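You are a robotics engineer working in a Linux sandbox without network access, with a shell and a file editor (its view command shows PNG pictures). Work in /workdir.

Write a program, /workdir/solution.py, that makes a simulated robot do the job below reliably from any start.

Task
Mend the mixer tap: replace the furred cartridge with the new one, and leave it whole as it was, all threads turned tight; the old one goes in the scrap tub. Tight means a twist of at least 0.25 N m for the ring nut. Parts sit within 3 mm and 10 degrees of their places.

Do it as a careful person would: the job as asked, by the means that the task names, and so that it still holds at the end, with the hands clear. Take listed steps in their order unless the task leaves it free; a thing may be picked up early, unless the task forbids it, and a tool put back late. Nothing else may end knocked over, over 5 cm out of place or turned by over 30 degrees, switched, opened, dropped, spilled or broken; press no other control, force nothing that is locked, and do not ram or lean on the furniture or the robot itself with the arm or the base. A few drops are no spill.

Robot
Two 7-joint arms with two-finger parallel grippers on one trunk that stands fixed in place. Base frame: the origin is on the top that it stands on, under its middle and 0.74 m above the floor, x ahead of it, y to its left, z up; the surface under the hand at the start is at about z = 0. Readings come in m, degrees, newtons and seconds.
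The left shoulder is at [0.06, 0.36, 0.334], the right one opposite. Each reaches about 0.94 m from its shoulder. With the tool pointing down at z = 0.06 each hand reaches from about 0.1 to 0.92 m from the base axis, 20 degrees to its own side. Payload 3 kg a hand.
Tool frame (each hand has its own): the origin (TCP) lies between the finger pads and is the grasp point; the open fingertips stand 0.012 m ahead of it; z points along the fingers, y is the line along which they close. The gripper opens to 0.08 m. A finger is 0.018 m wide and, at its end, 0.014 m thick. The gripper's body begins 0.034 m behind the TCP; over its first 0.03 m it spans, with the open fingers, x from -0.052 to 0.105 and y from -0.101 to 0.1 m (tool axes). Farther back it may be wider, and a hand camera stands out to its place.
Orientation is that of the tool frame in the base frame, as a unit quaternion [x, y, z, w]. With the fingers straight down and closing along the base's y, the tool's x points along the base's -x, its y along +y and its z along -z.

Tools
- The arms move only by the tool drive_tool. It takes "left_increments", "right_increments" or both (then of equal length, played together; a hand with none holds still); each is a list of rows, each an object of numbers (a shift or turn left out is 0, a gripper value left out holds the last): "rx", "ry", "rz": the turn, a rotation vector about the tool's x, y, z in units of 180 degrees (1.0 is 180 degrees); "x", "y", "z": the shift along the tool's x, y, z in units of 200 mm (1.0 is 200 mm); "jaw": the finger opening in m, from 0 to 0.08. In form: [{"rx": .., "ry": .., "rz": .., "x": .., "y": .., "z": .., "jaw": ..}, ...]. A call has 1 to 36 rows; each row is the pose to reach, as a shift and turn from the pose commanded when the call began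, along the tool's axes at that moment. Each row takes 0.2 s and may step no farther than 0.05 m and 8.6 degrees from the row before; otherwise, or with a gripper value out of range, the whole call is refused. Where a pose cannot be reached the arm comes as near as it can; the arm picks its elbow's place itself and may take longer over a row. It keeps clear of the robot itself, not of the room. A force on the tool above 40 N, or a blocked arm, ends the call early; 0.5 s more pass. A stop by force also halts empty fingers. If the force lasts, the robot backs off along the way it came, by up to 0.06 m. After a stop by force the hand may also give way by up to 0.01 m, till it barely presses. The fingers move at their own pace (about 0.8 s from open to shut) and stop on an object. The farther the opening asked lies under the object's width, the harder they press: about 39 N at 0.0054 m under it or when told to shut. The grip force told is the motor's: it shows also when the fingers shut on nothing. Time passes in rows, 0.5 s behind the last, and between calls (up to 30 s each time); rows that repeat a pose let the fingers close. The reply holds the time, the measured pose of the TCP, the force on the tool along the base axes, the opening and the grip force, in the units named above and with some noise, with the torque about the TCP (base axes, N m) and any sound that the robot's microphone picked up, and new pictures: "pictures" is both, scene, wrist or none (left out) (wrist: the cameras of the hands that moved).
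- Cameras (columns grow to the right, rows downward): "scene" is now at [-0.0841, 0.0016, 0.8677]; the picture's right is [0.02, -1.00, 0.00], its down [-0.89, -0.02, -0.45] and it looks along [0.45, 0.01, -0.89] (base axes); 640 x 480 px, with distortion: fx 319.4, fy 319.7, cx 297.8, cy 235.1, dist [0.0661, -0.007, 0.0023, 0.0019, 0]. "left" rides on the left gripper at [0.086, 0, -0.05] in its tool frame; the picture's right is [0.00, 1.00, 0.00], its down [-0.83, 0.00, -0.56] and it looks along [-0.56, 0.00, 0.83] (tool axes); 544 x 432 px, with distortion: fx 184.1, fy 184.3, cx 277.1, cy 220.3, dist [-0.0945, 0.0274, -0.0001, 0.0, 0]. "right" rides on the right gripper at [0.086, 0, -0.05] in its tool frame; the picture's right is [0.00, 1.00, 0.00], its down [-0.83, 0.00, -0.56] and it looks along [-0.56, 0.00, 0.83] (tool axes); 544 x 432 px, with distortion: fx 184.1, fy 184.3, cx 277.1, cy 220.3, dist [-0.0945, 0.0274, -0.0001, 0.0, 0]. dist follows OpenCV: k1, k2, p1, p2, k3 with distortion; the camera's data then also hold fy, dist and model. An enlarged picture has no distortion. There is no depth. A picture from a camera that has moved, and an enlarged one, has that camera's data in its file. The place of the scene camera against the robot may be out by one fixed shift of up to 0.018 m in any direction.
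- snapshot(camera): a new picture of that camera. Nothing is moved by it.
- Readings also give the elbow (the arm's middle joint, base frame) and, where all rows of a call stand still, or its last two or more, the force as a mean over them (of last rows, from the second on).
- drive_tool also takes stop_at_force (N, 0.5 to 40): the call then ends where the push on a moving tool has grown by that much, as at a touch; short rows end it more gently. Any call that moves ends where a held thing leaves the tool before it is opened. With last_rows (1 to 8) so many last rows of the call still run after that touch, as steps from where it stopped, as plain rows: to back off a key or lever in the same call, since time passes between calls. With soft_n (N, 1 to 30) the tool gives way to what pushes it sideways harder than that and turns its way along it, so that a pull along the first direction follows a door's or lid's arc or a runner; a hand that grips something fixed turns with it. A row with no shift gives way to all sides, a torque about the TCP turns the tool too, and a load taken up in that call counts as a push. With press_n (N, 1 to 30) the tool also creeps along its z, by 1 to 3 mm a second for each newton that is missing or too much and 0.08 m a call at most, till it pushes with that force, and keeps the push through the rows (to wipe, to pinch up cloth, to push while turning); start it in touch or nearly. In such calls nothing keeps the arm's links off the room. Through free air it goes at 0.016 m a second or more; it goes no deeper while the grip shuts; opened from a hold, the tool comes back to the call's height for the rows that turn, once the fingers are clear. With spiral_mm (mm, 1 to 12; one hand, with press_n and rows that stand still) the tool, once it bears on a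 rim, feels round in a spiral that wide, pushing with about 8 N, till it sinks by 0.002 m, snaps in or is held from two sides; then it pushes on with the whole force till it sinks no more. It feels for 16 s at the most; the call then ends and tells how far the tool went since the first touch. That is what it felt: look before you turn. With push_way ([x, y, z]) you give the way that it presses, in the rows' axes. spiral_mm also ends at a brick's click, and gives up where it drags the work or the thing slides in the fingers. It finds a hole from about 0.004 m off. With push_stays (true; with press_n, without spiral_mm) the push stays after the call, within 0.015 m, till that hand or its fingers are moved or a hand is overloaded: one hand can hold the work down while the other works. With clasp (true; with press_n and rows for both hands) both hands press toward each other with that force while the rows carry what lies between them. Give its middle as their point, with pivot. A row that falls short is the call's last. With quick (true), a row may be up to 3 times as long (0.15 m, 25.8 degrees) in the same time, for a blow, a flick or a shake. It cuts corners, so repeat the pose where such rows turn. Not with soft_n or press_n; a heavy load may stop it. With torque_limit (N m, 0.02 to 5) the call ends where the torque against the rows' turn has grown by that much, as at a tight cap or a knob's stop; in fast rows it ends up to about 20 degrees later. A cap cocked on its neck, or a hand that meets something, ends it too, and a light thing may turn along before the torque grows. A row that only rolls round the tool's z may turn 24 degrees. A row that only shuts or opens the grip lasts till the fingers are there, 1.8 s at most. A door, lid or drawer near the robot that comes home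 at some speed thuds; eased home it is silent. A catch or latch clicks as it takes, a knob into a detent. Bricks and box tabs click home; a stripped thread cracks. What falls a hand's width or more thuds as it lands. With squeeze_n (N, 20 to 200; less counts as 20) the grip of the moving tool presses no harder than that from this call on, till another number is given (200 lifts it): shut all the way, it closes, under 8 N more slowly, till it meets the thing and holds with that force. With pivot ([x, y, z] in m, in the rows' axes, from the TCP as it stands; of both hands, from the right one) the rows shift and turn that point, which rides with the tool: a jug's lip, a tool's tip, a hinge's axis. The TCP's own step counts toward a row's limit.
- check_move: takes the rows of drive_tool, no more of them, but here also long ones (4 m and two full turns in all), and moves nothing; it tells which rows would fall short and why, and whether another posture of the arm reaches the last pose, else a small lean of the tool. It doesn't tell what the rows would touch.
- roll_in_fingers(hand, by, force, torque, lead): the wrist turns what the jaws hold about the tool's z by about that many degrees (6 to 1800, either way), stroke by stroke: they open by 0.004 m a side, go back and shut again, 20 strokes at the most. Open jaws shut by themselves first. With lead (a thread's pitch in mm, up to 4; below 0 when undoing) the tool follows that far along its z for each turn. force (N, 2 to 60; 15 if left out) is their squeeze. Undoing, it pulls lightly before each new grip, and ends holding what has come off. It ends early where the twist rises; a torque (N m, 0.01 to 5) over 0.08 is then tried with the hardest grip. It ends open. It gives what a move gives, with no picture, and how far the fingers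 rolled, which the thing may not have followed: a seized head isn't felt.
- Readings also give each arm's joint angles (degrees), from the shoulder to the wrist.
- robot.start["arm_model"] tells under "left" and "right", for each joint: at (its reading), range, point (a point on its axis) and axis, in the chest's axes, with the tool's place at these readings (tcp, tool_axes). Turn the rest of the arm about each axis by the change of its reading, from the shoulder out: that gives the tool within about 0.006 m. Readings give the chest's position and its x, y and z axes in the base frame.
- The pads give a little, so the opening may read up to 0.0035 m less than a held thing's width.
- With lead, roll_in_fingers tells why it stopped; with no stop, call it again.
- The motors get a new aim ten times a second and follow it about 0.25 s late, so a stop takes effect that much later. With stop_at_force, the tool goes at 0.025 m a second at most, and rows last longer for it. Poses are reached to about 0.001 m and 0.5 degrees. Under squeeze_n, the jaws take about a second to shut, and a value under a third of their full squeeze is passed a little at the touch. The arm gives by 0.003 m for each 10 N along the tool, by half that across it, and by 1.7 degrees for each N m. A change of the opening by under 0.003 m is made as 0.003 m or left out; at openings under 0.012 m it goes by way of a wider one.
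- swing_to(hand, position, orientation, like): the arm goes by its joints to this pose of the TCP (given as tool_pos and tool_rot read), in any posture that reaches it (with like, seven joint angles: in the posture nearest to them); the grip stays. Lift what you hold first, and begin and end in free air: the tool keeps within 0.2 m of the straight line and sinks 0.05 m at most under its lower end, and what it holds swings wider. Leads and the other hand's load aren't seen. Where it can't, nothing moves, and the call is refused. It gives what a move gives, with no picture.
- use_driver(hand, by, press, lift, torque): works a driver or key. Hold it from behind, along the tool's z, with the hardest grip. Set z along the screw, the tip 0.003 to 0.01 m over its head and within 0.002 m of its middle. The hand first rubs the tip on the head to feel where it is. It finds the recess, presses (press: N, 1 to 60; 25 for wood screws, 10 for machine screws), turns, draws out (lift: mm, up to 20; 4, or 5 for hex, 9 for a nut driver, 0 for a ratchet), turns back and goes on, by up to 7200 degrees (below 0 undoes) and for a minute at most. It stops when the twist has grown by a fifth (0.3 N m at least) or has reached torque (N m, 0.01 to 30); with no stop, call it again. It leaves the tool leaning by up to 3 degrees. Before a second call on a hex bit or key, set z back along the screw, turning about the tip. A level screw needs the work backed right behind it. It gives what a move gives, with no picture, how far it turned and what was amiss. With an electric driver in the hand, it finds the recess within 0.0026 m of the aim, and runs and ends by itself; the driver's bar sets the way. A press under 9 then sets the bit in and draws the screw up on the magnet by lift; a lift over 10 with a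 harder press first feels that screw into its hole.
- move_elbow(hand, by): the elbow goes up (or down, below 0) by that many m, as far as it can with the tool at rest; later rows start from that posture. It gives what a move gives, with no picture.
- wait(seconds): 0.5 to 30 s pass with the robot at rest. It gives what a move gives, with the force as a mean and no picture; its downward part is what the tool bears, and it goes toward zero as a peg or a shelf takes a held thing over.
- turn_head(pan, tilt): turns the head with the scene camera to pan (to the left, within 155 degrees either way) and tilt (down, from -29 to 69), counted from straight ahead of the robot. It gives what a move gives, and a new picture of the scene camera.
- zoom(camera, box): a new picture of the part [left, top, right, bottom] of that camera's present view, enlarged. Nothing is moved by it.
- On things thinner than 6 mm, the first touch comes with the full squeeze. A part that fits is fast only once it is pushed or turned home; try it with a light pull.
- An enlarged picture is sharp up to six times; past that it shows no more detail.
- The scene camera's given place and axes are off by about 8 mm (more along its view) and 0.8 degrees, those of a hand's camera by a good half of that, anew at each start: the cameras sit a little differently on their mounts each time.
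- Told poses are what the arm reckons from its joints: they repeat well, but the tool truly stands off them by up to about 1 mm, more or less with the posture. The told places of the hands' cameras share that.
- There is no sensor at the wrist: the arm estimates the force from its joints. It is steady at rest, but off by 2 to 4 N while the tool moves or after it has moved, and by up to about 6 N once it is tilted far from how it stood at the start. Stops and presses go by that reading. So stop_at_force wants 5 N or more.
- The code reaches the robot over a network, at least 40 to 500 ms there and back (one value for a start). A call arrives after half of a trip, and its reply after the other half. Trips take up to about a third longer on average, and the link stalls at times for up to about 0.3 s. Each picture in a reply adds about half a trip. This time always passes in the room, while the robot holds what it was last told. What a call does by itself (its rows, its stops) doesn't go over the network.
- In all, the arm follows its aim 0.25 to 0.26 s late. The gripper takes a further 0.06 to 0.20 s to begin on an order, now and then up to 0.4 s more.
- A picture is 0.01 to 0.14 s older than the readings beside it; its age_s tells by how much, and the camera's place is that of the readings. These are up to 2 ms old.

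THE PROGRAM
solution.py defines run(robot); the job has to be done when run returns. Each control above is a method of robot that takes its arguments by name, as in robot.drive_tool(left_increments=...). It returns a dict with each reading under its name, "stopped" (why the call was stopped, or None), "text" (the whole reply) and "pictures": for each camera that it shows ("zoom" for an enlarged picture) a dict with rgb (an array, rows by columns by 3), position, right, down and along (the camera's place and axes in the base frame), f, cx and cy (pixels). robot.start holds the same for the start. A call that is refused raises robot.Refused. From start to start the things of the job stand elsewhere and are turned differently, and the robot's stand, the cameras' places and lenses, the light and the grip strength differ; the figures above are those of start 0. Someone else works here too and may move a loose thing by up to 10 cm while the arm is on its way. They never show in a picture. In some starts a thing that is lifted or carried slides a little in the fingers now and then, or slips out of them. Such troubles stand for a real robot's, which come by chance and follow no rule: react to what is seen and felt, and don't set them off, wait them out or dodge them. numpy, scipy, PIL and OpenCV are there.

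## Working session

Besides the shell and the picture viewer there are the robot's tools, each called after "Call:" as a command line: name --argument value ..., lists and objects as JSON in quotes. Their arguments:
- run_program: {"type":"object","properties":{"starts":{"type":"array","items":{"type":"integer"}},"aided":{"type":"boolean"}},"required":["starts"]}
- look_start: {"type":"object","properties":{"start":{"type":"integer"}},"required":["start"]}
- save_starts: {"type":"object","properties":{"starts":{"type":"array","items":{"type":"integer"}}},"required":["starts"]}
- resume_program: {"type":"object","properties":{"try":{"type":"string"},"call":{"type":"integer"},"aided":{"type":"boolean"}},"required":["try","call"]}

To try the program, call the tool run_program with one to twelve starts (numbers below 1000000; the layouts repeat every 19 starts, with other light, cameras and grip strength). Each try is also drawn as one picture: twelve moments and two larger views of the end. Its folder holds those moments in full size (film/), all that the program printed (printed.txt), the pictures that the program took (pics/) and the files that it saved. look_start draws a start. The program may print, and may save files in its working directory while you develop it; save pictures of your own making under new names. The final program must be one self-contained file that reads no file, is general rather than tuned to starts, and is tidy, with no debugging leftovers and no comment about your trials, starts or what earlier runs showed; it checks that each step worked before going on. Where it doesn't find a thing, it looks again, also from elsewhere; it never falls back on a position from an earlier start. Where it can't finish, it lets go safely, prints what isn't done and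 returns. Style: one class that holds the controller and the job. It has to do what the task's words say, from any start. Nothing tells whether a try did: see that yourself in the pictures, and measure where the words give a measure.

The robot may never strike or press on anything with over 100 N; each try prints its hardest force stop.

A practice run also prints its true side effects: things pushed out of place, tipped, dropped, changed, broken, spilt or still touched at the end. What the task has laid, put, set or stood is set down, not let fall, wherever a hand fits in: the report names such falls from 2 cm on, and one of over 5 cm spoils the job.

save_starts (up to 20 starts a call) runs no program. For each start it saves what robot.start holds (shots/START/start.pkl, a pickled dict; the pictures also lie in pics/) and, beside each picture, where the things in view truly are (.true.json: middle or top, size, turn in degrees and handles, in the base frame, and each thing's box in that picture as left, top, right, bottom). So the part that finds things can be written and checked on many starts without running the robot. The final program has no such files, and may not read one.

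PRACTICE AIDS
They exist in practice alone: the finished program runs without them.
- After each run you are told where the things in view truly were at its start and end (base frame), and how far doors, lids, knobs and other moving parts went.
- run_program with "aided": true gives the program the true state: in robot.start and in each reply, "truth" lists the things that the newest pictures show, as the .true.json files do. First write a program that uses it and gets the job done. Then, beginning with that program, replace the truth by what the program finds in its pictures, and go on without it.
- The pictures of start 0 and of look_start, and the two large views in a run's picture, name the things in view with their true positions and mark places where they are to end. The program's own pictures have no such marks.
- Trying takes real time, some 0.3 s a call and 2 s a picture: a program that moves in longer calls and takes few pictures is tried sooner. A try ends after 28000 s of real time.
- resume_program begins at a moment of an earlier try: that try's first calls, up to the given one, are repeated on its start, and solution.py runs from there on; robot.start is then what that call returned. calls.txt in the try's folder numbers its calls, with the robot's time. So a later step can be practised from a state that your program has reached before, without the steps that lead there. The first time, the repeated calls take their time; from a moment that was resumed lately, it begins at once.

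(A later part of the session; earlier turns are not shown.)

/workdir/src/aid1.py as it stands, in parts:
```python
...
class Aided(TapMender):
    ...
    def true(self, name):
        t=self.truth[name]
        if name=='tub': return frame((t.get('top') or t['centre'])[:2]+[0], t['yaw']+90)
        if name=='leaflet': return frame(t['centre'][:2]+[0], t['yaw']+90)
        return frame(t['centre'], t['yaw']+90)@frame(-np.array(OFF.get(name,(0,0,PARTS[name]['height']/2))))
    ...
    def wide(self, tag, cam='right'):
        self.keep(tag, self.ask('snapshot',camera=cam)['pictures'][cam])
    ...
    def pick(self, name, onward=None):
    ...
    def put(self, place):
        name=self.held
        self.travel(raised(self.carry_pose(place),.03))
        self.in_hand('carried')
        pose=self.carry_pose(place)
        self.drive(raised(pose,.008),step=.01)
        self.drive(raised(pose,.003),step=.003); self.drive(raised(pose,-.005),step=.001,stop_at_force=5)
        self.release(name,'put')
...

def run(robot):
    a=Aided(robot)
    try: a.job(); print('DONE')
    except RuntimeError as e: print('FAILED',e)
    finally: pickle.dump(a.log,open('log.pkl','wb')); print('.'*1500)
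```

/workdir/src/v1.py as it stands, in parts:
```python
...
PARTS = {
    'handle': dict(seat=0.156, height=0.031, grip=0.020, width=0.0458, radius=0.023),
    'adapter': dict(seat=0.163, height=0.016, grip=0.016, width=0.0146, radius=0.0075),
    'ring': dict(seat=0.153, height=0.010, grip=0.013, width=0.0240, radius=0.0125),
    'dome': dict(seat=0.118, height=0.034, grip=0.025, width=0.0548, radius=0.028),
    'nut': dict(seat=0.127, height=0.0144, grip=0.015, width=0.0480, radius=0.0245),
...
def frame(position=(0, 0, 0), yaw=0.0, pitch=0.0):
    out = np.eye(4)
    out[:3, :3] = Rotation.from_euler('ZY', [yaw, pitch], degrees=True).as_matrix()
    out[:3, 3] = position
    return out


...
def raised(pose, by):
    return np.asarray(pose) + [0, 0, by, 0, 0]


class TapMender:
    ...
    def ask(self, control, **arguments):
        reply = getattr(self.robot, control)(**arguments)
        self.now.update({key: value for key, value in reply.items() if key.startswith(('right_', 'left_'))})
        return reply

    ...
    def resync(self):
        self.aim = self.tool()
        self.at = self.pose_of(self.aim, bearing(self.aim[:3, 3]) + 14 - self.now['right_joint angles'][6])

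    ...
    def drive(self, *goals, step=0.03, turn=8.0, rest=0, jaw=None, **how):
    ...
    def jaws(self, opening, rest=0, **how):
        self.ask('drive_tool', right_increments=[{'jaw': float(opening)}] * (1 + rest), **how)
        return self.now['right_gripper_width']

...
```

Call:
run_program --starts '[3,4,5,6,7,8]' --aided true

```text
start 3: the program ran to its end; ended at 715 s after 419 calls; force stops 0; side effects: none; picture: runs/024_start3/film.png
truly, at the start (base frame, m): new cartridge middle [0.36, 0.01, 0.04], turned -115.0 degrees; dome cover middle [0.355, 0.15, 0.135], turned -90.0 degrees; mixer handle middle [0.318, 0.15, 0.174], turned -90.0 degrees; scrap tub top [0.369, -0.174, 0.004], turned -167.0 degrees
truly, at the end (base frame, m): new cartridge middle [0.353, 0.15, 0.135], turned -91.0 degrees; dome cover middle [0.355, 0.15, 0.135], turned -90.0 degrees; mixer handle middle [0.318, 0.15, 0.174], turned -91.0 degrees; furred cartridge middle [0.368, -0.174, 0.044], turned -90.0 degrees; scrap tub top [0.369, -0.174, 0.004], turned -167.0 degrees; leaflet middle [0.67, 0.094, 0.133], turned -90.0 degrees; scrap tub middle [0.369, -0.174, 0.02], turned -167.0 degrees
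25  0.    -0.   ]
   dome touch at 1.4 mm over seat; lateral [-0.6  0.3]
      605.0 drive_tool ['heard: snap'] z 0.1403 F [-5.8, -9.8, 28.1] w 0.055
   dome pressed to -2.7 mm [-5.8, -9.8, 28.1]
    dome [0.355, 0.15, 0.135] [0.118, 0.152] -90.0 0
608.3 pick ring [ 0.22  -0.1    0.012  0.    -0.   ]
   ring touch at -0.5 mm over seat; lateral [0.7 0.2]
   !! fitted ring off by 4 mm [0.355 0.15  0.149] 0 -> [0.355 0.15  0.153] 0 tilt 0
    ring [0.355, 0.15, 0.158] [0.153, 0.163] -90.0 0
641.7 pick adapter [ 0.5   -0.06   0.016  0.    -0.   ]
   adapter touch at 6.7 mm over seat; lateral [0.  0.4]
   adapter pressed to 0.0 mm [-4.8, -8.4, 27.9]
    adapter [0.355, 0.15, 0.171] [0.163, 0.179] -90.0 0
675.0 pick handle [ 0.24  0.    0.02  0.   -0.  ]
   handle touch at 0.8 mm over seat; lateral [0.2 0.3]
      709.4 drive_tool ['heard: snap'] z 0.1756 F [-6.4, -8.6, 26.0] w 0.046
   handle pressed to -0.4 mm [-6.4, -8.6, 26.0]
    handle [0.318, 0.15, 0.174] [0.156, 0.192] -91.0 0
DONE
.........................................................................................................................................................................................................................................................................................................................................................................................................................................................................................................................................................................................................................................................................................................................................................................................................................................................................................................................................................................................................................................................................................................................................................................................................................................................................................................................................................................................................................................................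...................................................................................................

start 4: the program ran to its end; ended at 304 s after 194 calls; force stops 0; side effects: mx nut is still touched; picture: runs/024_start4/film.png
truly, at the start (base frame, m): new cartridge middle [0.173, -0.158, 0.04], turned 153.0 degrees; dome cover middle [0.305, 0.05, 0.135], turned -90.0 degrees; mixer handle middle [0.268, 0.05, 0.174], turned -90.0 degrees; scrap tub top [0.318, -0.135, 0.004], turned -79.0 degrees; leaflet middle [0.516, -0.035, 0.133], turned -89.0 degrees
truly, at the end (base frame, m): new cartridge middle [0.173, -0.158, 0.04], turned 153.0 degrees; hot stop ring middle [0.441, -0.379, 0.005], turned -90.0 degrees; stem adapter middle [0.36, -0.379, 0.008], turned -90.0 degrees; ring nut middle [0.305, 0.05, 0.196], turned 46.0 degrees; dome cover middle [0.522, -0.379, 0.017], turned -90.0 degrees; mixer handle middle [0.323, -0.299, 0.018], turned -90.0 degrees; furred cartridge middle [0.303, 0.05, 0.135], turned -90.0 degrees; scrap tub top [0.318, -0.135, 0.004], turned -79.0 degrees; leaflet middle [0.516, -0.035, 0.133], turned -89.0 degrees; scrap tub middle [0.318, -0.135, 0.02], turned -79.0 degrees
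40.9 pick handle [ 0.305  0.05   0.176  0.    -0.   ]
      59.4 drive_tool ['heard: pop'] z 0.1875 F [-2.6, 0.3, -1.1] w 0.0457
74.7 pick adapter [ 0.305  0.05   0.179  0.    -0.   ]
104.1 pick ring [ 0.305  0.05   0.166  0.    -0.   ]
137.7 pick dome [ 0.305  0.05   0.143  0.    -0.   ]
      156.8 drive_tool ['heard: pop'] z 0.1545 F [0.0, 0.6, -2.0] w 0.055
174.1 pick nut [ 0.305  0.05   0.142  0.    -0.   ]
   nut off after 1215
FAILED no spot
............................................................................................................................................................................................................................................................................................................................................................................................................................................................................................................................................................................................................................................................................................................................................................................................................................................................................................................................................................................................................................................................................................................................................................................................................................................................................................................................................................................................................................................................................................................................................................

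start 5: the program ran to its end; ended at 632 s after 434 calls; force stops 0; side effects: none; picture: runs/024_start5/film.png
truly, at the start (base frame, m): new cartridge middle [0.406, 0.008, 0.04], turned 26.0 degrees; dome cover middle [0.355, 0.2, 0.135], turned -90.0 degrees; mixer handle middle [0.318, 0.2, 0.174], turned -90.0 degrees; scrap tub top [0.235, -0.148, 0.004], turned -79.0 degrees; leaflet middle [0.643, 0.177, 0.133], turned -84.0 degrees
truly, at the end (base frame, m): new cartridge middle [0.353, 0.2, 0.135], turned -90.0 degrees; dome cover middle [0.355, 0.2, 0.135], turned -90.0 degrees; mixer handle middle [0.318, 0.2, 0.174], turned -90.0 degrees; furred cartridge middle [0.232, -0.148, 0.044], turned -90.0 degrees; scrap tub top [0.235, -0.148, 0.004], turned -79.0 degrees; leaflet middle [0.643, 0.177, 0.133], turned -84.0 degrees; scrap tub middle [0.235, -0.148, 0.02], turned -79.0 degrees
.0, 'tilt': 0, 'foot_top_z': [0.127, 0.142]}
500.8 pick dome [ 0.52  -0.18   0.025  0.    -0.   ]
   dome touch at 0.8 mm over seat; lateral [ 0.3 -0.1]
      536.5 drive_tool ['heard: snap'] z 0.1397 F [-3.1, -8.7, 25.7] w 0.0551
   dome pressed to -3.3 mm [-3.1, -8.7, 25.7]
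    dome [0.355, 0.2, 0.135] [0.118, 0.152] -90.0 0
539.6 pick ring [ 0.42  -0.14   0.013  0.    -0.   ]
   ring touch at -0.2 mm over seat; lateral [0.  0.1]
    ring [0.355, 0.2, 0.158] [0.153, 0.163] -90.0 0
567.8 pick adapter [ 0.5   -0.08   0.017  0.    -0.   ]
   adapter touch at 7.4 mm over seat; lateral [0.6 0.5]
   adapter pressed to 0.2 mm [-5.5, -13.0, 28.2]
    adapter [0.355, 0.201, 0.171] [0.163, 0.179] -90.0 0
597.1 pick handle [ 0.24  0.04  0.02  0.   -0.  ]
   handle touch at 0.9 mm over seat; lateral [-0.1 -0.1]
      627.0 drive_tool ['heard: snap'] z 0.1757 F [-4.8, -11.1, 28.7] w 0.046
   handle pressed to -0.3 mm [-4.8, -11.1, 28.7]
    handle [0.318, 0.2, 0.174] [0.156, 0.192] -90.0 0
DONE
............................................................................................................................................................................................................................................................................................................................................................................................................................................................................................................................................................................................................................................................................................................................................................................................................................................................................................................................................................................................................................................................................................................................................................................................................................................................................................................................................................................................................................................................................................................................................................

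start 6: the program ran to its end; ended at 569 s after 389 calls; force stops 0; side effects: none; picture: runs/024_start6/film.png
truly, at the start (base frame, m): new cartridge middle [0.112, 0.016, 0.04], turned 35.0 degrees; dome cover middle [0.355, 0.1, 0.135], turned -90.0 degrees; mixer handle middle [0.318, 0.1, 0.174], turned -90.0 degrees; scrap tub top [0.409, -0.103, 0.004], turned -74.0 degrees; leaflet middle [0.638, 0.114, 0.133], turned -91.0 degrees; scrap tub middle [0.409, -0.103, 0.02], turned -74.0 degrees
truly, at the end (base frame, m): dome cover middle [0.355, 0.1, 0.137], turned -90.0 degrees; mixer handle middle [0.318, 0.1, 0.174], turned -90.0 degrees; furred cartridge middle [0.408, -0.103, 0.044], turned -90.0 degrees; scrap tub top [0.409, -0.103, 0.004], turned -74.0 degrees; scrap tub middle [0.409, -0.103, 0.02], turned -74.0 degrees; leaflet middle [0.638, 0.114, 0.133], turned -91.0 degrees
0, 'foot_top_z': [0.131, 0.146]}
434.0 pick dome [ 0.38  -0.26   0.025  0.    -0.   ]
   dome touch at 2.1 mm over seat; lateral [-0.4  0. ]
   dome pressed to -2.1 mm [-4.3, -10.0, 28.0]
    dome [0.355, 0.1, 0.137] [0.12, 0.154] -90.0 0
473.4 pick ring [  0.48   -0.22    0.015 -15.     15.   ]
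   ring touch at 19.3 mm over seat; lateral [0.4 0.2]
   !! fitted ring off by 19 mm [0.355  0.1    0.1723] 0 -> [0.355 0.1   0.153] 0 tilt 0
    ring [0.355, 0.1, 0.158] [0.153, 0.163] -90.0 0
501.5 pick adapter [ 0.28  -0.14   0.016  0.    -0.   ]
   adapter touch at 9.2 mm over seat; lateral [ 0.4 -0.3]
   adapter pressed to -0.5 mm [-2.3, -10.4, 26.4]
    adapter [0.355, 0.1, 0.171] [0.163, 0.179] -90.0 1
533.9 pick handle [ 0.24 -0.06  0.02  0.   -0.  ]
   handle touch at 1.5 mm over seat; lateral [0.1 0.3]
      564.6 drive_tool ['heard: snap'] z 0.176 F [-5.7, -10.1, 27.9] w 0.046
   handle pressed to 0.0 mm [-5.7, -10.1, 27.9]
    handle [0.318, 0.1, 0.174] [0.156, 0.192] -90.0 0
DONE
............................................................................................................................................................................................................................................................................................................................................................................................................................................................................................................................................................................................................................................................................................................................................................................................................................................................................................................................................................................................................................................................................................................................................................................................................................................................................................................................................................................................................................................................................................................................................................

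start 7: the program ran to its end; ended at 290 s after 192 calls; force stops 0; side effects: none; picture: runs/024_start7/film.png
truly, at the start (base frame, m): new cartridge middle [0.221, 0.084, 0.04], turned 17.0 degrees; dome cover middle [0.355, 0.2, 0.135], turned -90.0 degrees; mixer handle middle [0.318, 0.2, 0.174], turned -90.0 degrees; scrap tub top [0.267, -0.169, 0.004], turned -107.0 degrees; leaflet middle [0.613, 0.213, 0.133], turned -103.0 degrees; scrap tub middle [0.267, -0.169, 0.02], turned -107.0 degrees
truly, at the end (base frame, m): new cartridge middle [0.221, 0.084, 0.04], turned 17.0 degrees; hot stop ring middle [0.443, -0.393, 0.005], turned -118.0 degrees; stem adapter middle [0.421, -0.1, 0.008], turned -90.0 degrees; ring nut middle [0.507, -0.122, 0.007], turned -60.0 degrees; dome cover middle [0.421, -0.201, 0.017], turned -90.0 degrees; mixer handle middle [0.323, -0.02, 0.018], turned -90.0 degrees; furred cartridge middle [0.353, 0.2, 0.135], turned -90.0 degrees; scrap tub top [0.267, -0.169, 0.004], turned -107.0 degrees; leaflet middle [0.613, 0.213, 0.133], turned -103.0 degrees; scrap tub middle [0.267, -0.169, 0.02], turned -107.0 degrees
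37.9 pick handle [ 0.355  0.2    0.176  0.    -0.   ]
      55.8 drive_tool ['heard: pop'] z 0.1881 F [2.1, 0.1, -2.6] w 0.0456
70.0 pick adapter [ 0.355  0.2    0.179  0.    -0.   ]
98.5 pick ring [ 0.355  0.2    0.166  0.    -0.   ]
   !! put ring off by 1 mm [ 0.5  -0.12 -0.  ] 0 -> [ 0.501 -0.121  0.   ] -25 tilt 0
127.4 pick dome [ 0.355  0.2    0.143  0.    -0.   ]
      142.8 drive_tool ['heard: pop'] z 0.1557 F [0.1, 2.1, -1.5] w 0.055
158.7 pick nut [ 0.355  0.2    0.142  0.    -0.   ]
   nut off after 1215
      286.3 drive_tool ['heard: thud', 'stopped in row 23 (right hand): the held thing left the tool; the commanded pose is now the measured one'] z 0.2489 F [-1.4, 2.6, -1.5] w 0.0179
   !!!! SLIP nut at [ 0.5697 -0.0971  0.2489 22.0131  0.3373] 0.0179
   truth {'name': 'ring nut', 'centre': [0.507, -0.122, 0.007], 'size': [0.049, 0.049, 0.014], 'yaw': -60.0, 'tilt': 180, 'foot_top_z': [0.0, 0.015]} True
FAILED fallen nut
...........................................................................................................................................................................................................................................................................................................................................................................................................................................................................................................................................................................................................................................................................................................................................................................................................................................................................................................................................................................................................................................................................................................................................................................................................................................................................................................................................................................................................................................................................................................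.................................................

start 8: the program ran to its end; ended at 276 s after 192 calls; force stops 0; side effects: none; picture: runs/024_start8/film.png
truly, at the start (base frame, m): new cartridge middle [0.358, -0.125, 0.04], turned -113.0 degrees; dome cover middle [0.355, 0.1, 0.135], turned -90.0 degrees; mixer handle middle [0.318, 0.1, 0.174], turned -90.0 degrees; scrap tub top [0.213, -0.113, 0.004], turned -74.0 degrees; leaflet middle [0.64, 0.04, 0.133], turned -84.0 degrees
truly, at the end (base frame, m): 
34.2 pick handle [ 0.355  0.1    0.176  0.    -0.   ]
      49.1 drive_tool ['heard: pop'] z 0.1883 F [0.1, 1.2, -3.7] w 0.0459
62.4 pick adapter [ 0.355  0.1    0.179  0.    -0.   ]
88.4 pick ring [ 0.355  0.1    0.166  0.    -0.   ]
114.0 pick dome [ 0.355  0.1    0.143  0.    -0.   ]
      129.1 drive_tool ['heard: pop'] z 0.1547 F [-1.2, 1.7, -2.7] w 0.0549
143.9 pick nut [ 0.355  0.1    0.142  0.    -0.   ]
   nut off after 1215
      266.5 drive_tool ['heard: thud', 'stopped in row 22 (right hand): the held thing left the tool; the commanded pose is now the measured one'] z 0.2054 F [-1.2, 1.6, -0.8] w 0.0095
   !!!! SLIP nut at [ 0.4369 -0.3315  0.2054 10.5549 -0.1246] 0.0095
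   truth {'name': 'ring nut', 'centre': [0.406, -0.296, 0.018], 'size': [0.049, 0.049, 0.014], 'yaw': -69.0, 'tilt': 158, 'foot_top_z': [-0.001, 0.036]} False
FAILED fallen nut
............................................................................................................................................................................................................................................................................................................................................................................................................................................................................................................................................................................................................................................................................................................................................................................................................................................................................................................................................................................................................................................................................................................................................................................................................................................................................................................................................................................................................................................................................................................................................................
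```

```bash
cd /workdir; for d in runs/024_*; do echo "== $d"; grep -v "pick \|heard: pop\|heard: snap\|^\.\.\.\|torque grew\|^    [a-z]* \[" $d/printed.txt | cut -c1-220; done
```

```text
== runs/024_start3
   nut off after 1215
   new touch at 0.9 mm over seat; lateral [-0.8 -0.1]
   nut touch at 8.2 mm over seat; lateral [0.1 0.7]
   nut on after 1133 1 twist -0.1 0.06 z 0.145
   nut {'name': 'ring nut', 'centre': [0.355, 0.15, 0.134], 'size': [0.049, 0.049, 0.014], 'yaw': 177.0, 'tilt': 0, 'foot_top_z': [0.127, 0.142]}
   dome touch at 1.4 mm over seat; lateral [-0.6  0.3]
   dome pressed to -2.7 mm [-5.8, -9.8, 28.1]
   ring touch at -0.5 mm over seat; lateral [0.7 0.2]
   !! fitted ring off by 4 mm [0.355 0.15  0.149] 0 -> [0.355 0.15  0.153] 0 tilt 0
   adapter touch at 6.7 mm over seat; lateral [0.  0.4]
   adapter pressed to 0.0 mm [-4.8, -8.4, 27.9]
   handle touch at 0.8 mm over seat; lateral [0.2 0.3]
   handle pressed to -0.4 mm [-6.4, -8.6, 26.0]
DONE
== runs/024_start4
   nut off after 1215
FAILED no spot
== runs/024_start5
   nut off after 1215
   !! put nut off by 3 mm [ 0.4    -0.24   -0.0002] 0 -> [ 0.403  -0.241  -0.0002] -39 tilt 0
   new touch at 22.3 mm over seat; lateral [-0.1 -0. ]
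   nut touch at 4.8 mm over seat; lateral [-0.6  0.1]
   nut on after 1076 2 twist -0.1 -0.06 z 0.1424
   nut {'name': 'ring nut', 'centre': [0.355, 0.2, 0.134], 'size': [0.049, 0.049, 0.014], 'yaw': -86.0, 'tilt': 0, 'foot_top_z': [0.127, 0.142]}
   dome touch at 0.8 mm over seat; lateral [ 0.3 -0.1]
   dome pressed to -3.3 mm [-3.1, -8.7, 25.7]
   ring touch at -0.2 mm over seat; lateral [0.  0.1]
   adapter touch at 7.4 mm over seat; lateral [0.6 0.5]
   adapter pressed to 0.2 mm [-5.5, -13.0, 28.2]
   handle touch at 0.9 mm over seat; lateral [-0.1 -0.1]
   handle pressed to -0.3 mm [-4.8, -11.1, 28.7]
DONE
== runs/024_start6
   nut off after 1215
   new touch at 28.0 mm over seat; lateral [0.3 0. ]
   nut touch at 41.3 mm over seat; lateral [0.5 0.5]
   nut on after 286 60 twist 0.04 0.15 z 0.1822
   !! fitted nut off by 5 mm [0.355 0.1   0.127] 0 -> [0.355  0.1    0.1318] 122 tilt 0
   nut {'name': 'ring nut', 'centre': [0.355, 0.1, 0.139], 'size': [0.049, 0.049, 0.014], 'yaw': 32.0, 'tilt': 0, 'foot_top_z': [0.131, 0.146]}
   dome touch at 2.1 mm over seat; lateral [-0.4  0. ]
   dome pressed to -2.1 mm [-4.3, -10.0, 28.0]
   ring touch at 19.3 mm over seat; lateral [0.4 0.2]
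   !! fitted ring off by 19 mm [0.355  0.1    0.1723] 0 -> [0.355 0.1   0.153] 0 tilt 0
   adapter touch at 9.2 mm over seat; lateral [ 0.4 -0.3]
   adapter pressed to -0.5 mm [-2.3, -10.4, 26.4]
   handle touch at 1.5 mm over seat; lateral [0.1 0.3]
   handle pressed to 0.0 mm [-5.7, -10.1, 27.9]
DONE
== runs/024_start7
   !! put ring off by 1 mm [ 0.5  -0.12 -0.  ] 0 -> [ 0.501 -0.121  0.   ] -25 tilt 0
   nut off after 1215
      286.3 drive_tool ['heard: thud', 'stopped in row 23 (right hand): the held thing left the tool; the commanded pose is now the measured one'] z 0.2489 F [-1.4, 2.6, -1.5] w 0.0179
   !!!! SLIP nut at [ 0.5697 -0.0971  0.2489 22.0131  0.3373] 0.0179
   truth {'name': 'ring nut', 'centre': [0.507, -0.122, 0.007], 'size': [0.049, 0.049, 0.014], 'yaw': -60.0, 'tilt': 180, 'foot_top_z': [0.0, 0.015]} True
FAILED fallen nut
== runs/024_start8
   nut off after 1215
      266.5 drive_tool ['heard: thud', 'stopped in row 22 (right hand): the held thing left the tool; the commanded pose is now the measured one'] z 0.2054 F [-1.2, 1.6, -0.8] w 0.0095
   !!!! SLIP nut at [ 0.4369 -0.3315  0.2054 10.5549 -0.1246] 0.0095
   truth {'name': 'ring nut', 'centre': [0.406, -0.296, 0.018], 'size': [0.049, 0.049, 0.014], 'yaw': -69.0, 'tilt': 158, 'foot_top_z': [-0.001, 0.036]} False
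FAILED fallen nut
```

```bash
cd /workdir; python3 - <<'E'
s=open('/workdir/src/aid1.py').read()
open('/workdir/src/aidlib.py','w').write(s[:s.index('def run(robot):')])
E
grep "pick" runs/024_start5/printed.txt; awk '$2>283 && $2<300' runs/024_start5/calls.txt | head -30
cat > src/x2.py <<'E'
def run(robot):
    a=Aided(robot); rng=np.random.default_rng(0)
    a.jaws(.08); a.drive(np.r_[a.at[:2],.3,a.at[3:]],[.36,-.1,.3,0,0]); a.wide('w'); a.drive([.36,.1,.3,0,0]); a.wide('w')
    a.where={n:a.true(n) for n in a.truth}; a.on_tap=['old']
    a.where['tap']=frame((.355,.2,0)); a.where['leaflet']=frame((.643,.177,0),6)
    for name in ('nut','ring','adapter','dome','handle','new'):
        for h,step in ((.19,.03),(.19,.02),(.1,.03),(.1,.02),(.19,.03),(.05,.02)):
            try: a.pick(name)
            except RuntimeError as e: print(e); break
            z=a.at[2]; a.held=None
            a.drive(np.r_[a.at[:2],z+max(h,.1),a.at[3:]])
            C=np.array([.52,-.33]); t=rng.uniform(0,6.28); u=np.array([np.cos(t),np.sin(t)])
            y=a.at[3] if name!='handle' else 0
            a.drive(np.r_[C-u*step*4,z+max(h,.1),y,0],np.r_[C-u*step*4,z+h,y,0])
            poses=[np.r_[C+u*step*(i-3),z+h,y,0] for i in range(7)]
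            rows=a.rows(a.aim,poses)
            for r in rows[1:]: r['jaw']=PARTS[name]['width']+.012
            a.ask('drive_tool',right_increments=rows); a.resync(); a.at[4]=0
            a.drive([.46,-.3,.3,0,0]); a.ask('wait',seconds=1); a.wide('drop')
            t=a.truth[name]; print('DROP',name,h,step,name in a.seen,t['centre'],t['yaw'],t['tilt'])
            a.where[name]=a.true(name)
            if t['tilt']>3 or name not in a.seen: break
        if a.truth[name]['tilt']<=3:
            try:
                a.pick(name); a.drive(raised(a.at,.03)); a.put(frame({'nut':(.45,-.12,0),'ring':(.38,-.1,0),'adapter':(.3,-.02,0),'dome':(.52,-.05,0),'handle':(.3,-.32,0),'new':(.42,0,0)}[name],0))
            except RuntimeError as e: print(e); a.held=None; a.jaws(.08)
    pickle.dump(a.log,open('log.pkl','wb'))
E
cat src/v1.py src/see1.py src/aidlib.py src/x2.py > solution.py
```

```text
35.0 pick handle [ 0.355  0.2    0.176  0.    -0.   ]
64.7 pick adapter [ 0.355  0.2    0.179  0.    -0.   ]
88.0 pick ring [ 0.355  0.2    0.166  0.    -0.   ]
111.5 pick dome [ 0.355  0.2    0.143  0.    -0.   ]
138.2 pick nut [ 0.355  0.2    0.142  0.    -0.   ]
270.5 pick old [ 0.355  0.2    0.153  0.    -0.   ]
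304.4 pick new [  0.405   0.009   0.058 116.     -0.   ]
336.4 pick nut [  0.403  -0.241   0.015 -39.     -0.   ]
500.8 pick dome [ 0.52  -0.18   0.025  0.    -0.   ]
539.6 pick ring [ 0.42  -0.14   0.013  0.    -0.   ]
567.8 pick adapter [ 0.5   -0.08   0.017  0.    -0.   ]
597.1 pick handle [ 0.24  0.04  0.02  0.   -0.  ]
200 283.4 s drive_tool
201 283.5 s zoom
202 285.0 s drive_tool
203 286.6 s drive_tool
204 286.7 s zoom
205 286.9 s check_move
206 290.6 s drive_tool
207 291.6 s move_elbow
208 292.4 s drive_tool
209 293.6 s drive_tool
210 293.7 s snapshot
211 293.9 s check_move
212 294.9 s drive_tool
213 295.8 s move_elbow
214 296.6 s drive_tool
215 297.6 s drive_tool
216 297.8 s zoom
217 299.0 s drive_tool
```

Call:
resume_program --try "024_start5" --call 195 --aided true

```text
start 5: the program crashed; ended at 291 s after 8 calls; force stops 0; side effects: none; picture: runs/025_start5/film.png
truly, at the start (base frame, m): new cartridge middle [0.406, 0.008, 0.04], turned 26.0 degrees; dome cover middle [0.355, 0.2, 0.135], turned -90.0 degrees; mixer handle middle [0.318, 0.2, 0.174], turned -90.0 degrees; scrap tub top [0.235, -0.148, 0.004], turned -79.0 degrees; leaflet middle [0.643, 0.177, 0.133], turned -84.0 degrees
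truly, at the end (base frame, m): new cartridge middle [0.406, 0.008, 0.04], turned 26.0 degrees; hot stop ring middle [0.421, -0.14, 0.005], turned -90.0 degrees; stem adapter middle [0.5, -0.08, 0.008], turned -90.0 degrees; ring nut middle [0.403, -0.241, 0.007], turned -129.0 degrees; dome cover middle [0.52, -0.181, 0.017], turned -90.0 degrees; mixer handle middle [0.203, 0.04, 0.018], turned -90.0 degrees; furred cartridge middle [0.353, 0.2, 0.135], turned -90.0 degrees; scrap tub top [0.235, -0.148, 0.004], turned -79.0 degrees; scrap tub middle [0.235, -0.148, 0.02], turned -79.0 degrees
284.8 pick nut [  0.403  -0.241   0.015 -39.     -0.   ]
Traceback (most recent call last):
  File "solution.py", line 559, in run
    try: a.pick(name)
         ~~~~~~^^^^^^
  File "solution.py", line 391, in pick
    if self.look('hover',name):
       ~~~~~~~~~^^^^^^^^^^^^^^
  File "solution.py", line 349, in look
    self.close(tag+' '+name, apply(self.where[name],(-.02 if name=='handle' else 0,0,part['height']/2)), {'handle':.065,'new':.05,'old':.05}.get(name,part['radius']+.018))
    ~~~~~~~~~~^^^^^^^^^^^^^^^^^^^^^^^^^^^^^^^^^^^^^^^^^^^^^^^^^^^^^^^^^^^^^^^^^^^^^^^^^^^^^^^^^^^^^^^^^^^^^^^^^^^^^^^^^^^^^^^^^^^^^^^^^^^^^^^^^^^^^^^^^^^^^^^^^^^^^^^^^^^^^
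  File "solution.py", line 340, in close
    p=self.robot.start['pictures']['right']
      ~~~~~~~~~~~~~~~~~~~~~~~~~~~~^^^^^^^^^
KeyError: 'right'
```

```bash
cd /workdir; grep -v "pick \|heard: thud\|in hand" runs/025_start5/printed.txt | cut -c1-200
```

```text
Traceback (most recent call last):
  File "solution.py", line 559, in run
    try: a.pick(name)
         ~~~~~~^^^^^^
  File "solution.py", line 391, in pick
    if self.look('hover',name):
       ~~~~~~~~~^^^^^^^^^^^^^^
  File "solution.py", line 349, in look
    self.close(tag+' '+name, apply(self.where[name],(-.02 if name=='handle' else 0,0,part['height']/2)), {'handle':.065,'new':.05,'old':.05}.get(name,part['radius']+.018))
    ~~~~~~~~~~^^^^^^^^^^^^^^^^^^^^^^^^^^^^^^^^^^^^^^^^^^^^^^^^^^^^^^^^^^^^^^^^^^^^^^^^^^^^^^^^^^^^^^^^^^^^^^^^^^^^^^^^^^^^^^^^^^^^^^^^^^^^^^^^^^^^^^^^^^^^^^^^^^^^^^^^^^^^^
  File "solution.py", line 340, in close
    p=self.robot.start['pictures']['right']
      ~~~~~~~~~~~~~~~~~~~~~~~~~~~~^^^^^^^^^
KeyError: 'right'
```

```bash
cd /workdir; sed -i "s/p=self.robot.start\['pictures'\]\['right'\]/p=self.lens=getattr(self,'lens',None) or self.robot.snapshot(camera='right')['pictures']['right']/" src/aid1.py src/aidlib.py; cat src/v1.py src/see1.py src/aidlib.py src/x2.py > solution.py
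```

```text
(no output)
```

Call:
resume_program --try "024_start5" --call 195 --aided true

```text
start 5: the program ran to its end; ended at 556 s after 282 calls; force stops 0; side effects: none; picture: runs/026_start5/film.png
truly, at the start (base frame, m): new cartridge middle [0.406, 0.008, 0.04], turned 26.0 degrees; dome cover middle [0.355, 0.2, 0.135], turned -90.0 degrees; mixer handle middle [0.318, 0.2, 0.174], turned -90.0 degrees; scrap tub top [0.235, -0.148, 0.004], turned -79.0 degrees; leaflet middle [0.643, 0.177, 0.133], turned -84.0 degrees
truly, at the end (base frame, m): 
  ]
      385.2 drive_tool ['heard: thud'] z 0.2058 F [0.4, -0.2, -0.9] w 0.0604
DROP nut 0.19 0.03 True [0.498, -0.275, 0.007] -129.0 0
388.7 pick nut [  0.498  -0.275   0.015 -39.     -0.   ]
DROP nut 0.05 0.02 True [0.473, -0.3, 0.007] -129.0 0
409.0 pick nut [  0.473  -0.3     0.015 -39.     -0.   ]
   !! put nut off by 1 mm [ 0.45   -0.12    0.0054] 0 -> [ 0.449  -0.12    0.0048] 1 tilt 13
no grasp ring
no grasp ring
433.2 pick adapter [ 0.5   -0.08   0.016  0.    -0.   ]
      447.6 drive_tool ['heard: thud'] z 0.2065 F [2.3, -0.9, -0.5] w 0.0266
DROP adapter 0.19 0.03 True [0.566, -0.292, 0.008] -90.0 0
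450.8 pick adapter [ 0.566 -0.292  0.016  0.    -0.   ]
      466.8 drive_tool ['heard: thud'] z 0.2067 F [1.4, -1.4, -1.1] w 0.0266
DROP adapter 0.19 0.02 True [0.544, -0.298, 0.008] 3.0 180
470.1 pick dome [ 0.52  -0.181  0.025  0.    -0.   ]
      488.5 drive_tool ['heard: thud'] z 0.2147 F [1.9, -1.2, -0.6] w 0.0669
DROP dome 0.19 0.03 False [0.635, -0.298, 0.206] -90.0 0
491.5 pick dome [ 0.635 -0.298  0.214  0.    -0.   ]
   not seen dome
495.1 pick dome [ 0.635 -0.298  0.214  0.    -0.   ]
   not seen dome
497.4 pick dome [ 0.635 -0.298  0.214  0.    -0.   ]
   not seen dome
499.9 pick dome [ 0.635 -0.298  0.214  0.    -0.   ]
   not seen dome
cannot pick dome
503.6 pick handle [ 0.24  0.04  0.02  0.   -0.  ]
   not seen handle
512.4 pick handle [ 0.24  0.04  0.02  0.   -0.  ]
   not seen handle
516.9 pick handle [ 0.24  0.04  0.02  0.   -0.  ]
   not seen handle
519.2 pick handle [ 0.24  0.04  0.02  0.   -0.  ]
   not seen handle
cannot pick handle
521.6 pick handle [ 0.24  0.04  0.02  0.   -0.  ]
   not seen handle
523.9 pick handle [ 0.24  0.04  0.02  0.   -0.  ]
   not seen handle
526.2 pick handle [ 0.24  0.04  0.02  0.   -0.  ]
   not seen handle
528.5 pick handle [ 0.24  0.04  0.02  0.   -0.  ]
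   not seen handle
cannot pick handle
532.1 pick new [  0.405   0.009   0.058 116.     -0.   ]
   not seen new
537.6 pick new [  0.405   0.009   0.058 116.     -0.   ]
   not seen new
540.0 pick new [  0.405   0.009   0.058 116.     -0.   ]
   not seen new
542.4 pick new [  0.405   0.009   0.058 116.     -0.   ]
   not seen new
cannot pick new
544.8 pick new [  0.405   0.009   0.058 116.     -0.   ]
   not seen new
547.1 pick new [  0.405   0.009   0.058 116.     -0.   ]
   not seen new
549.5 pick new [  0.405   0.009   0.058 116.     -0.   ]
   not seen new
551.9 pick new [  0.405   0.009   0.058 116.     -0.   ]
   not seen new
cannot pick new
```

```bash
cd /workdir; grep -v "pick \|heard: thud\|in hand" runs/026_start5/printed.txt | cut -c1-200
```

```text
DROP nut 0.19 0.03 True [0.554, -0.286, 0.007] -130.0 0
DROP nut 0.19 0.02 True [0.527, -0.376, 0.007] -129.0 0
DROP nut 0.1 0.03 True [0.471, -0.344, 0.007] -129.0 0
DROP nut 0.1 0.02 True [0.467, -0.356, 0.007] -129.0 0
DROP nut 0.19 0.03 True [0.498, -0.275, 0.007] -129.0 0
DROP nut 0.05 0.02 True [0.473, -0.3, 0.007] -129.0 0
   !! put nut off by 1 mm [ 0.45   -0.12    0.0054] 0 -> [ 0.449  -0.12    0.0048] 1 tilt 13
no grasp ring
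no grasp ring
DROP adapter 0.19 0.03 True [0.566, -0.292, 0.008] -90.0 0
DROP adapter 0.19 0.02 True [0.544, -0.298, 0.008] 3.0 180
DROP dome 0.19 0.03 False [0.635, -0.298, 0.206] -90.0 0
   not seen dome
   not seen dome
   not seen dome
   not seen dome
   not seen handle
   not seen handle
   not seen handle
   not seen handle
   not seen handle
   not seen handle
   not seen handle
   not seen handle
   not seen new
   not seen new
   not seen new
   not seen new
   not seen new
   not seen new
   not seen new
   not seen new
```

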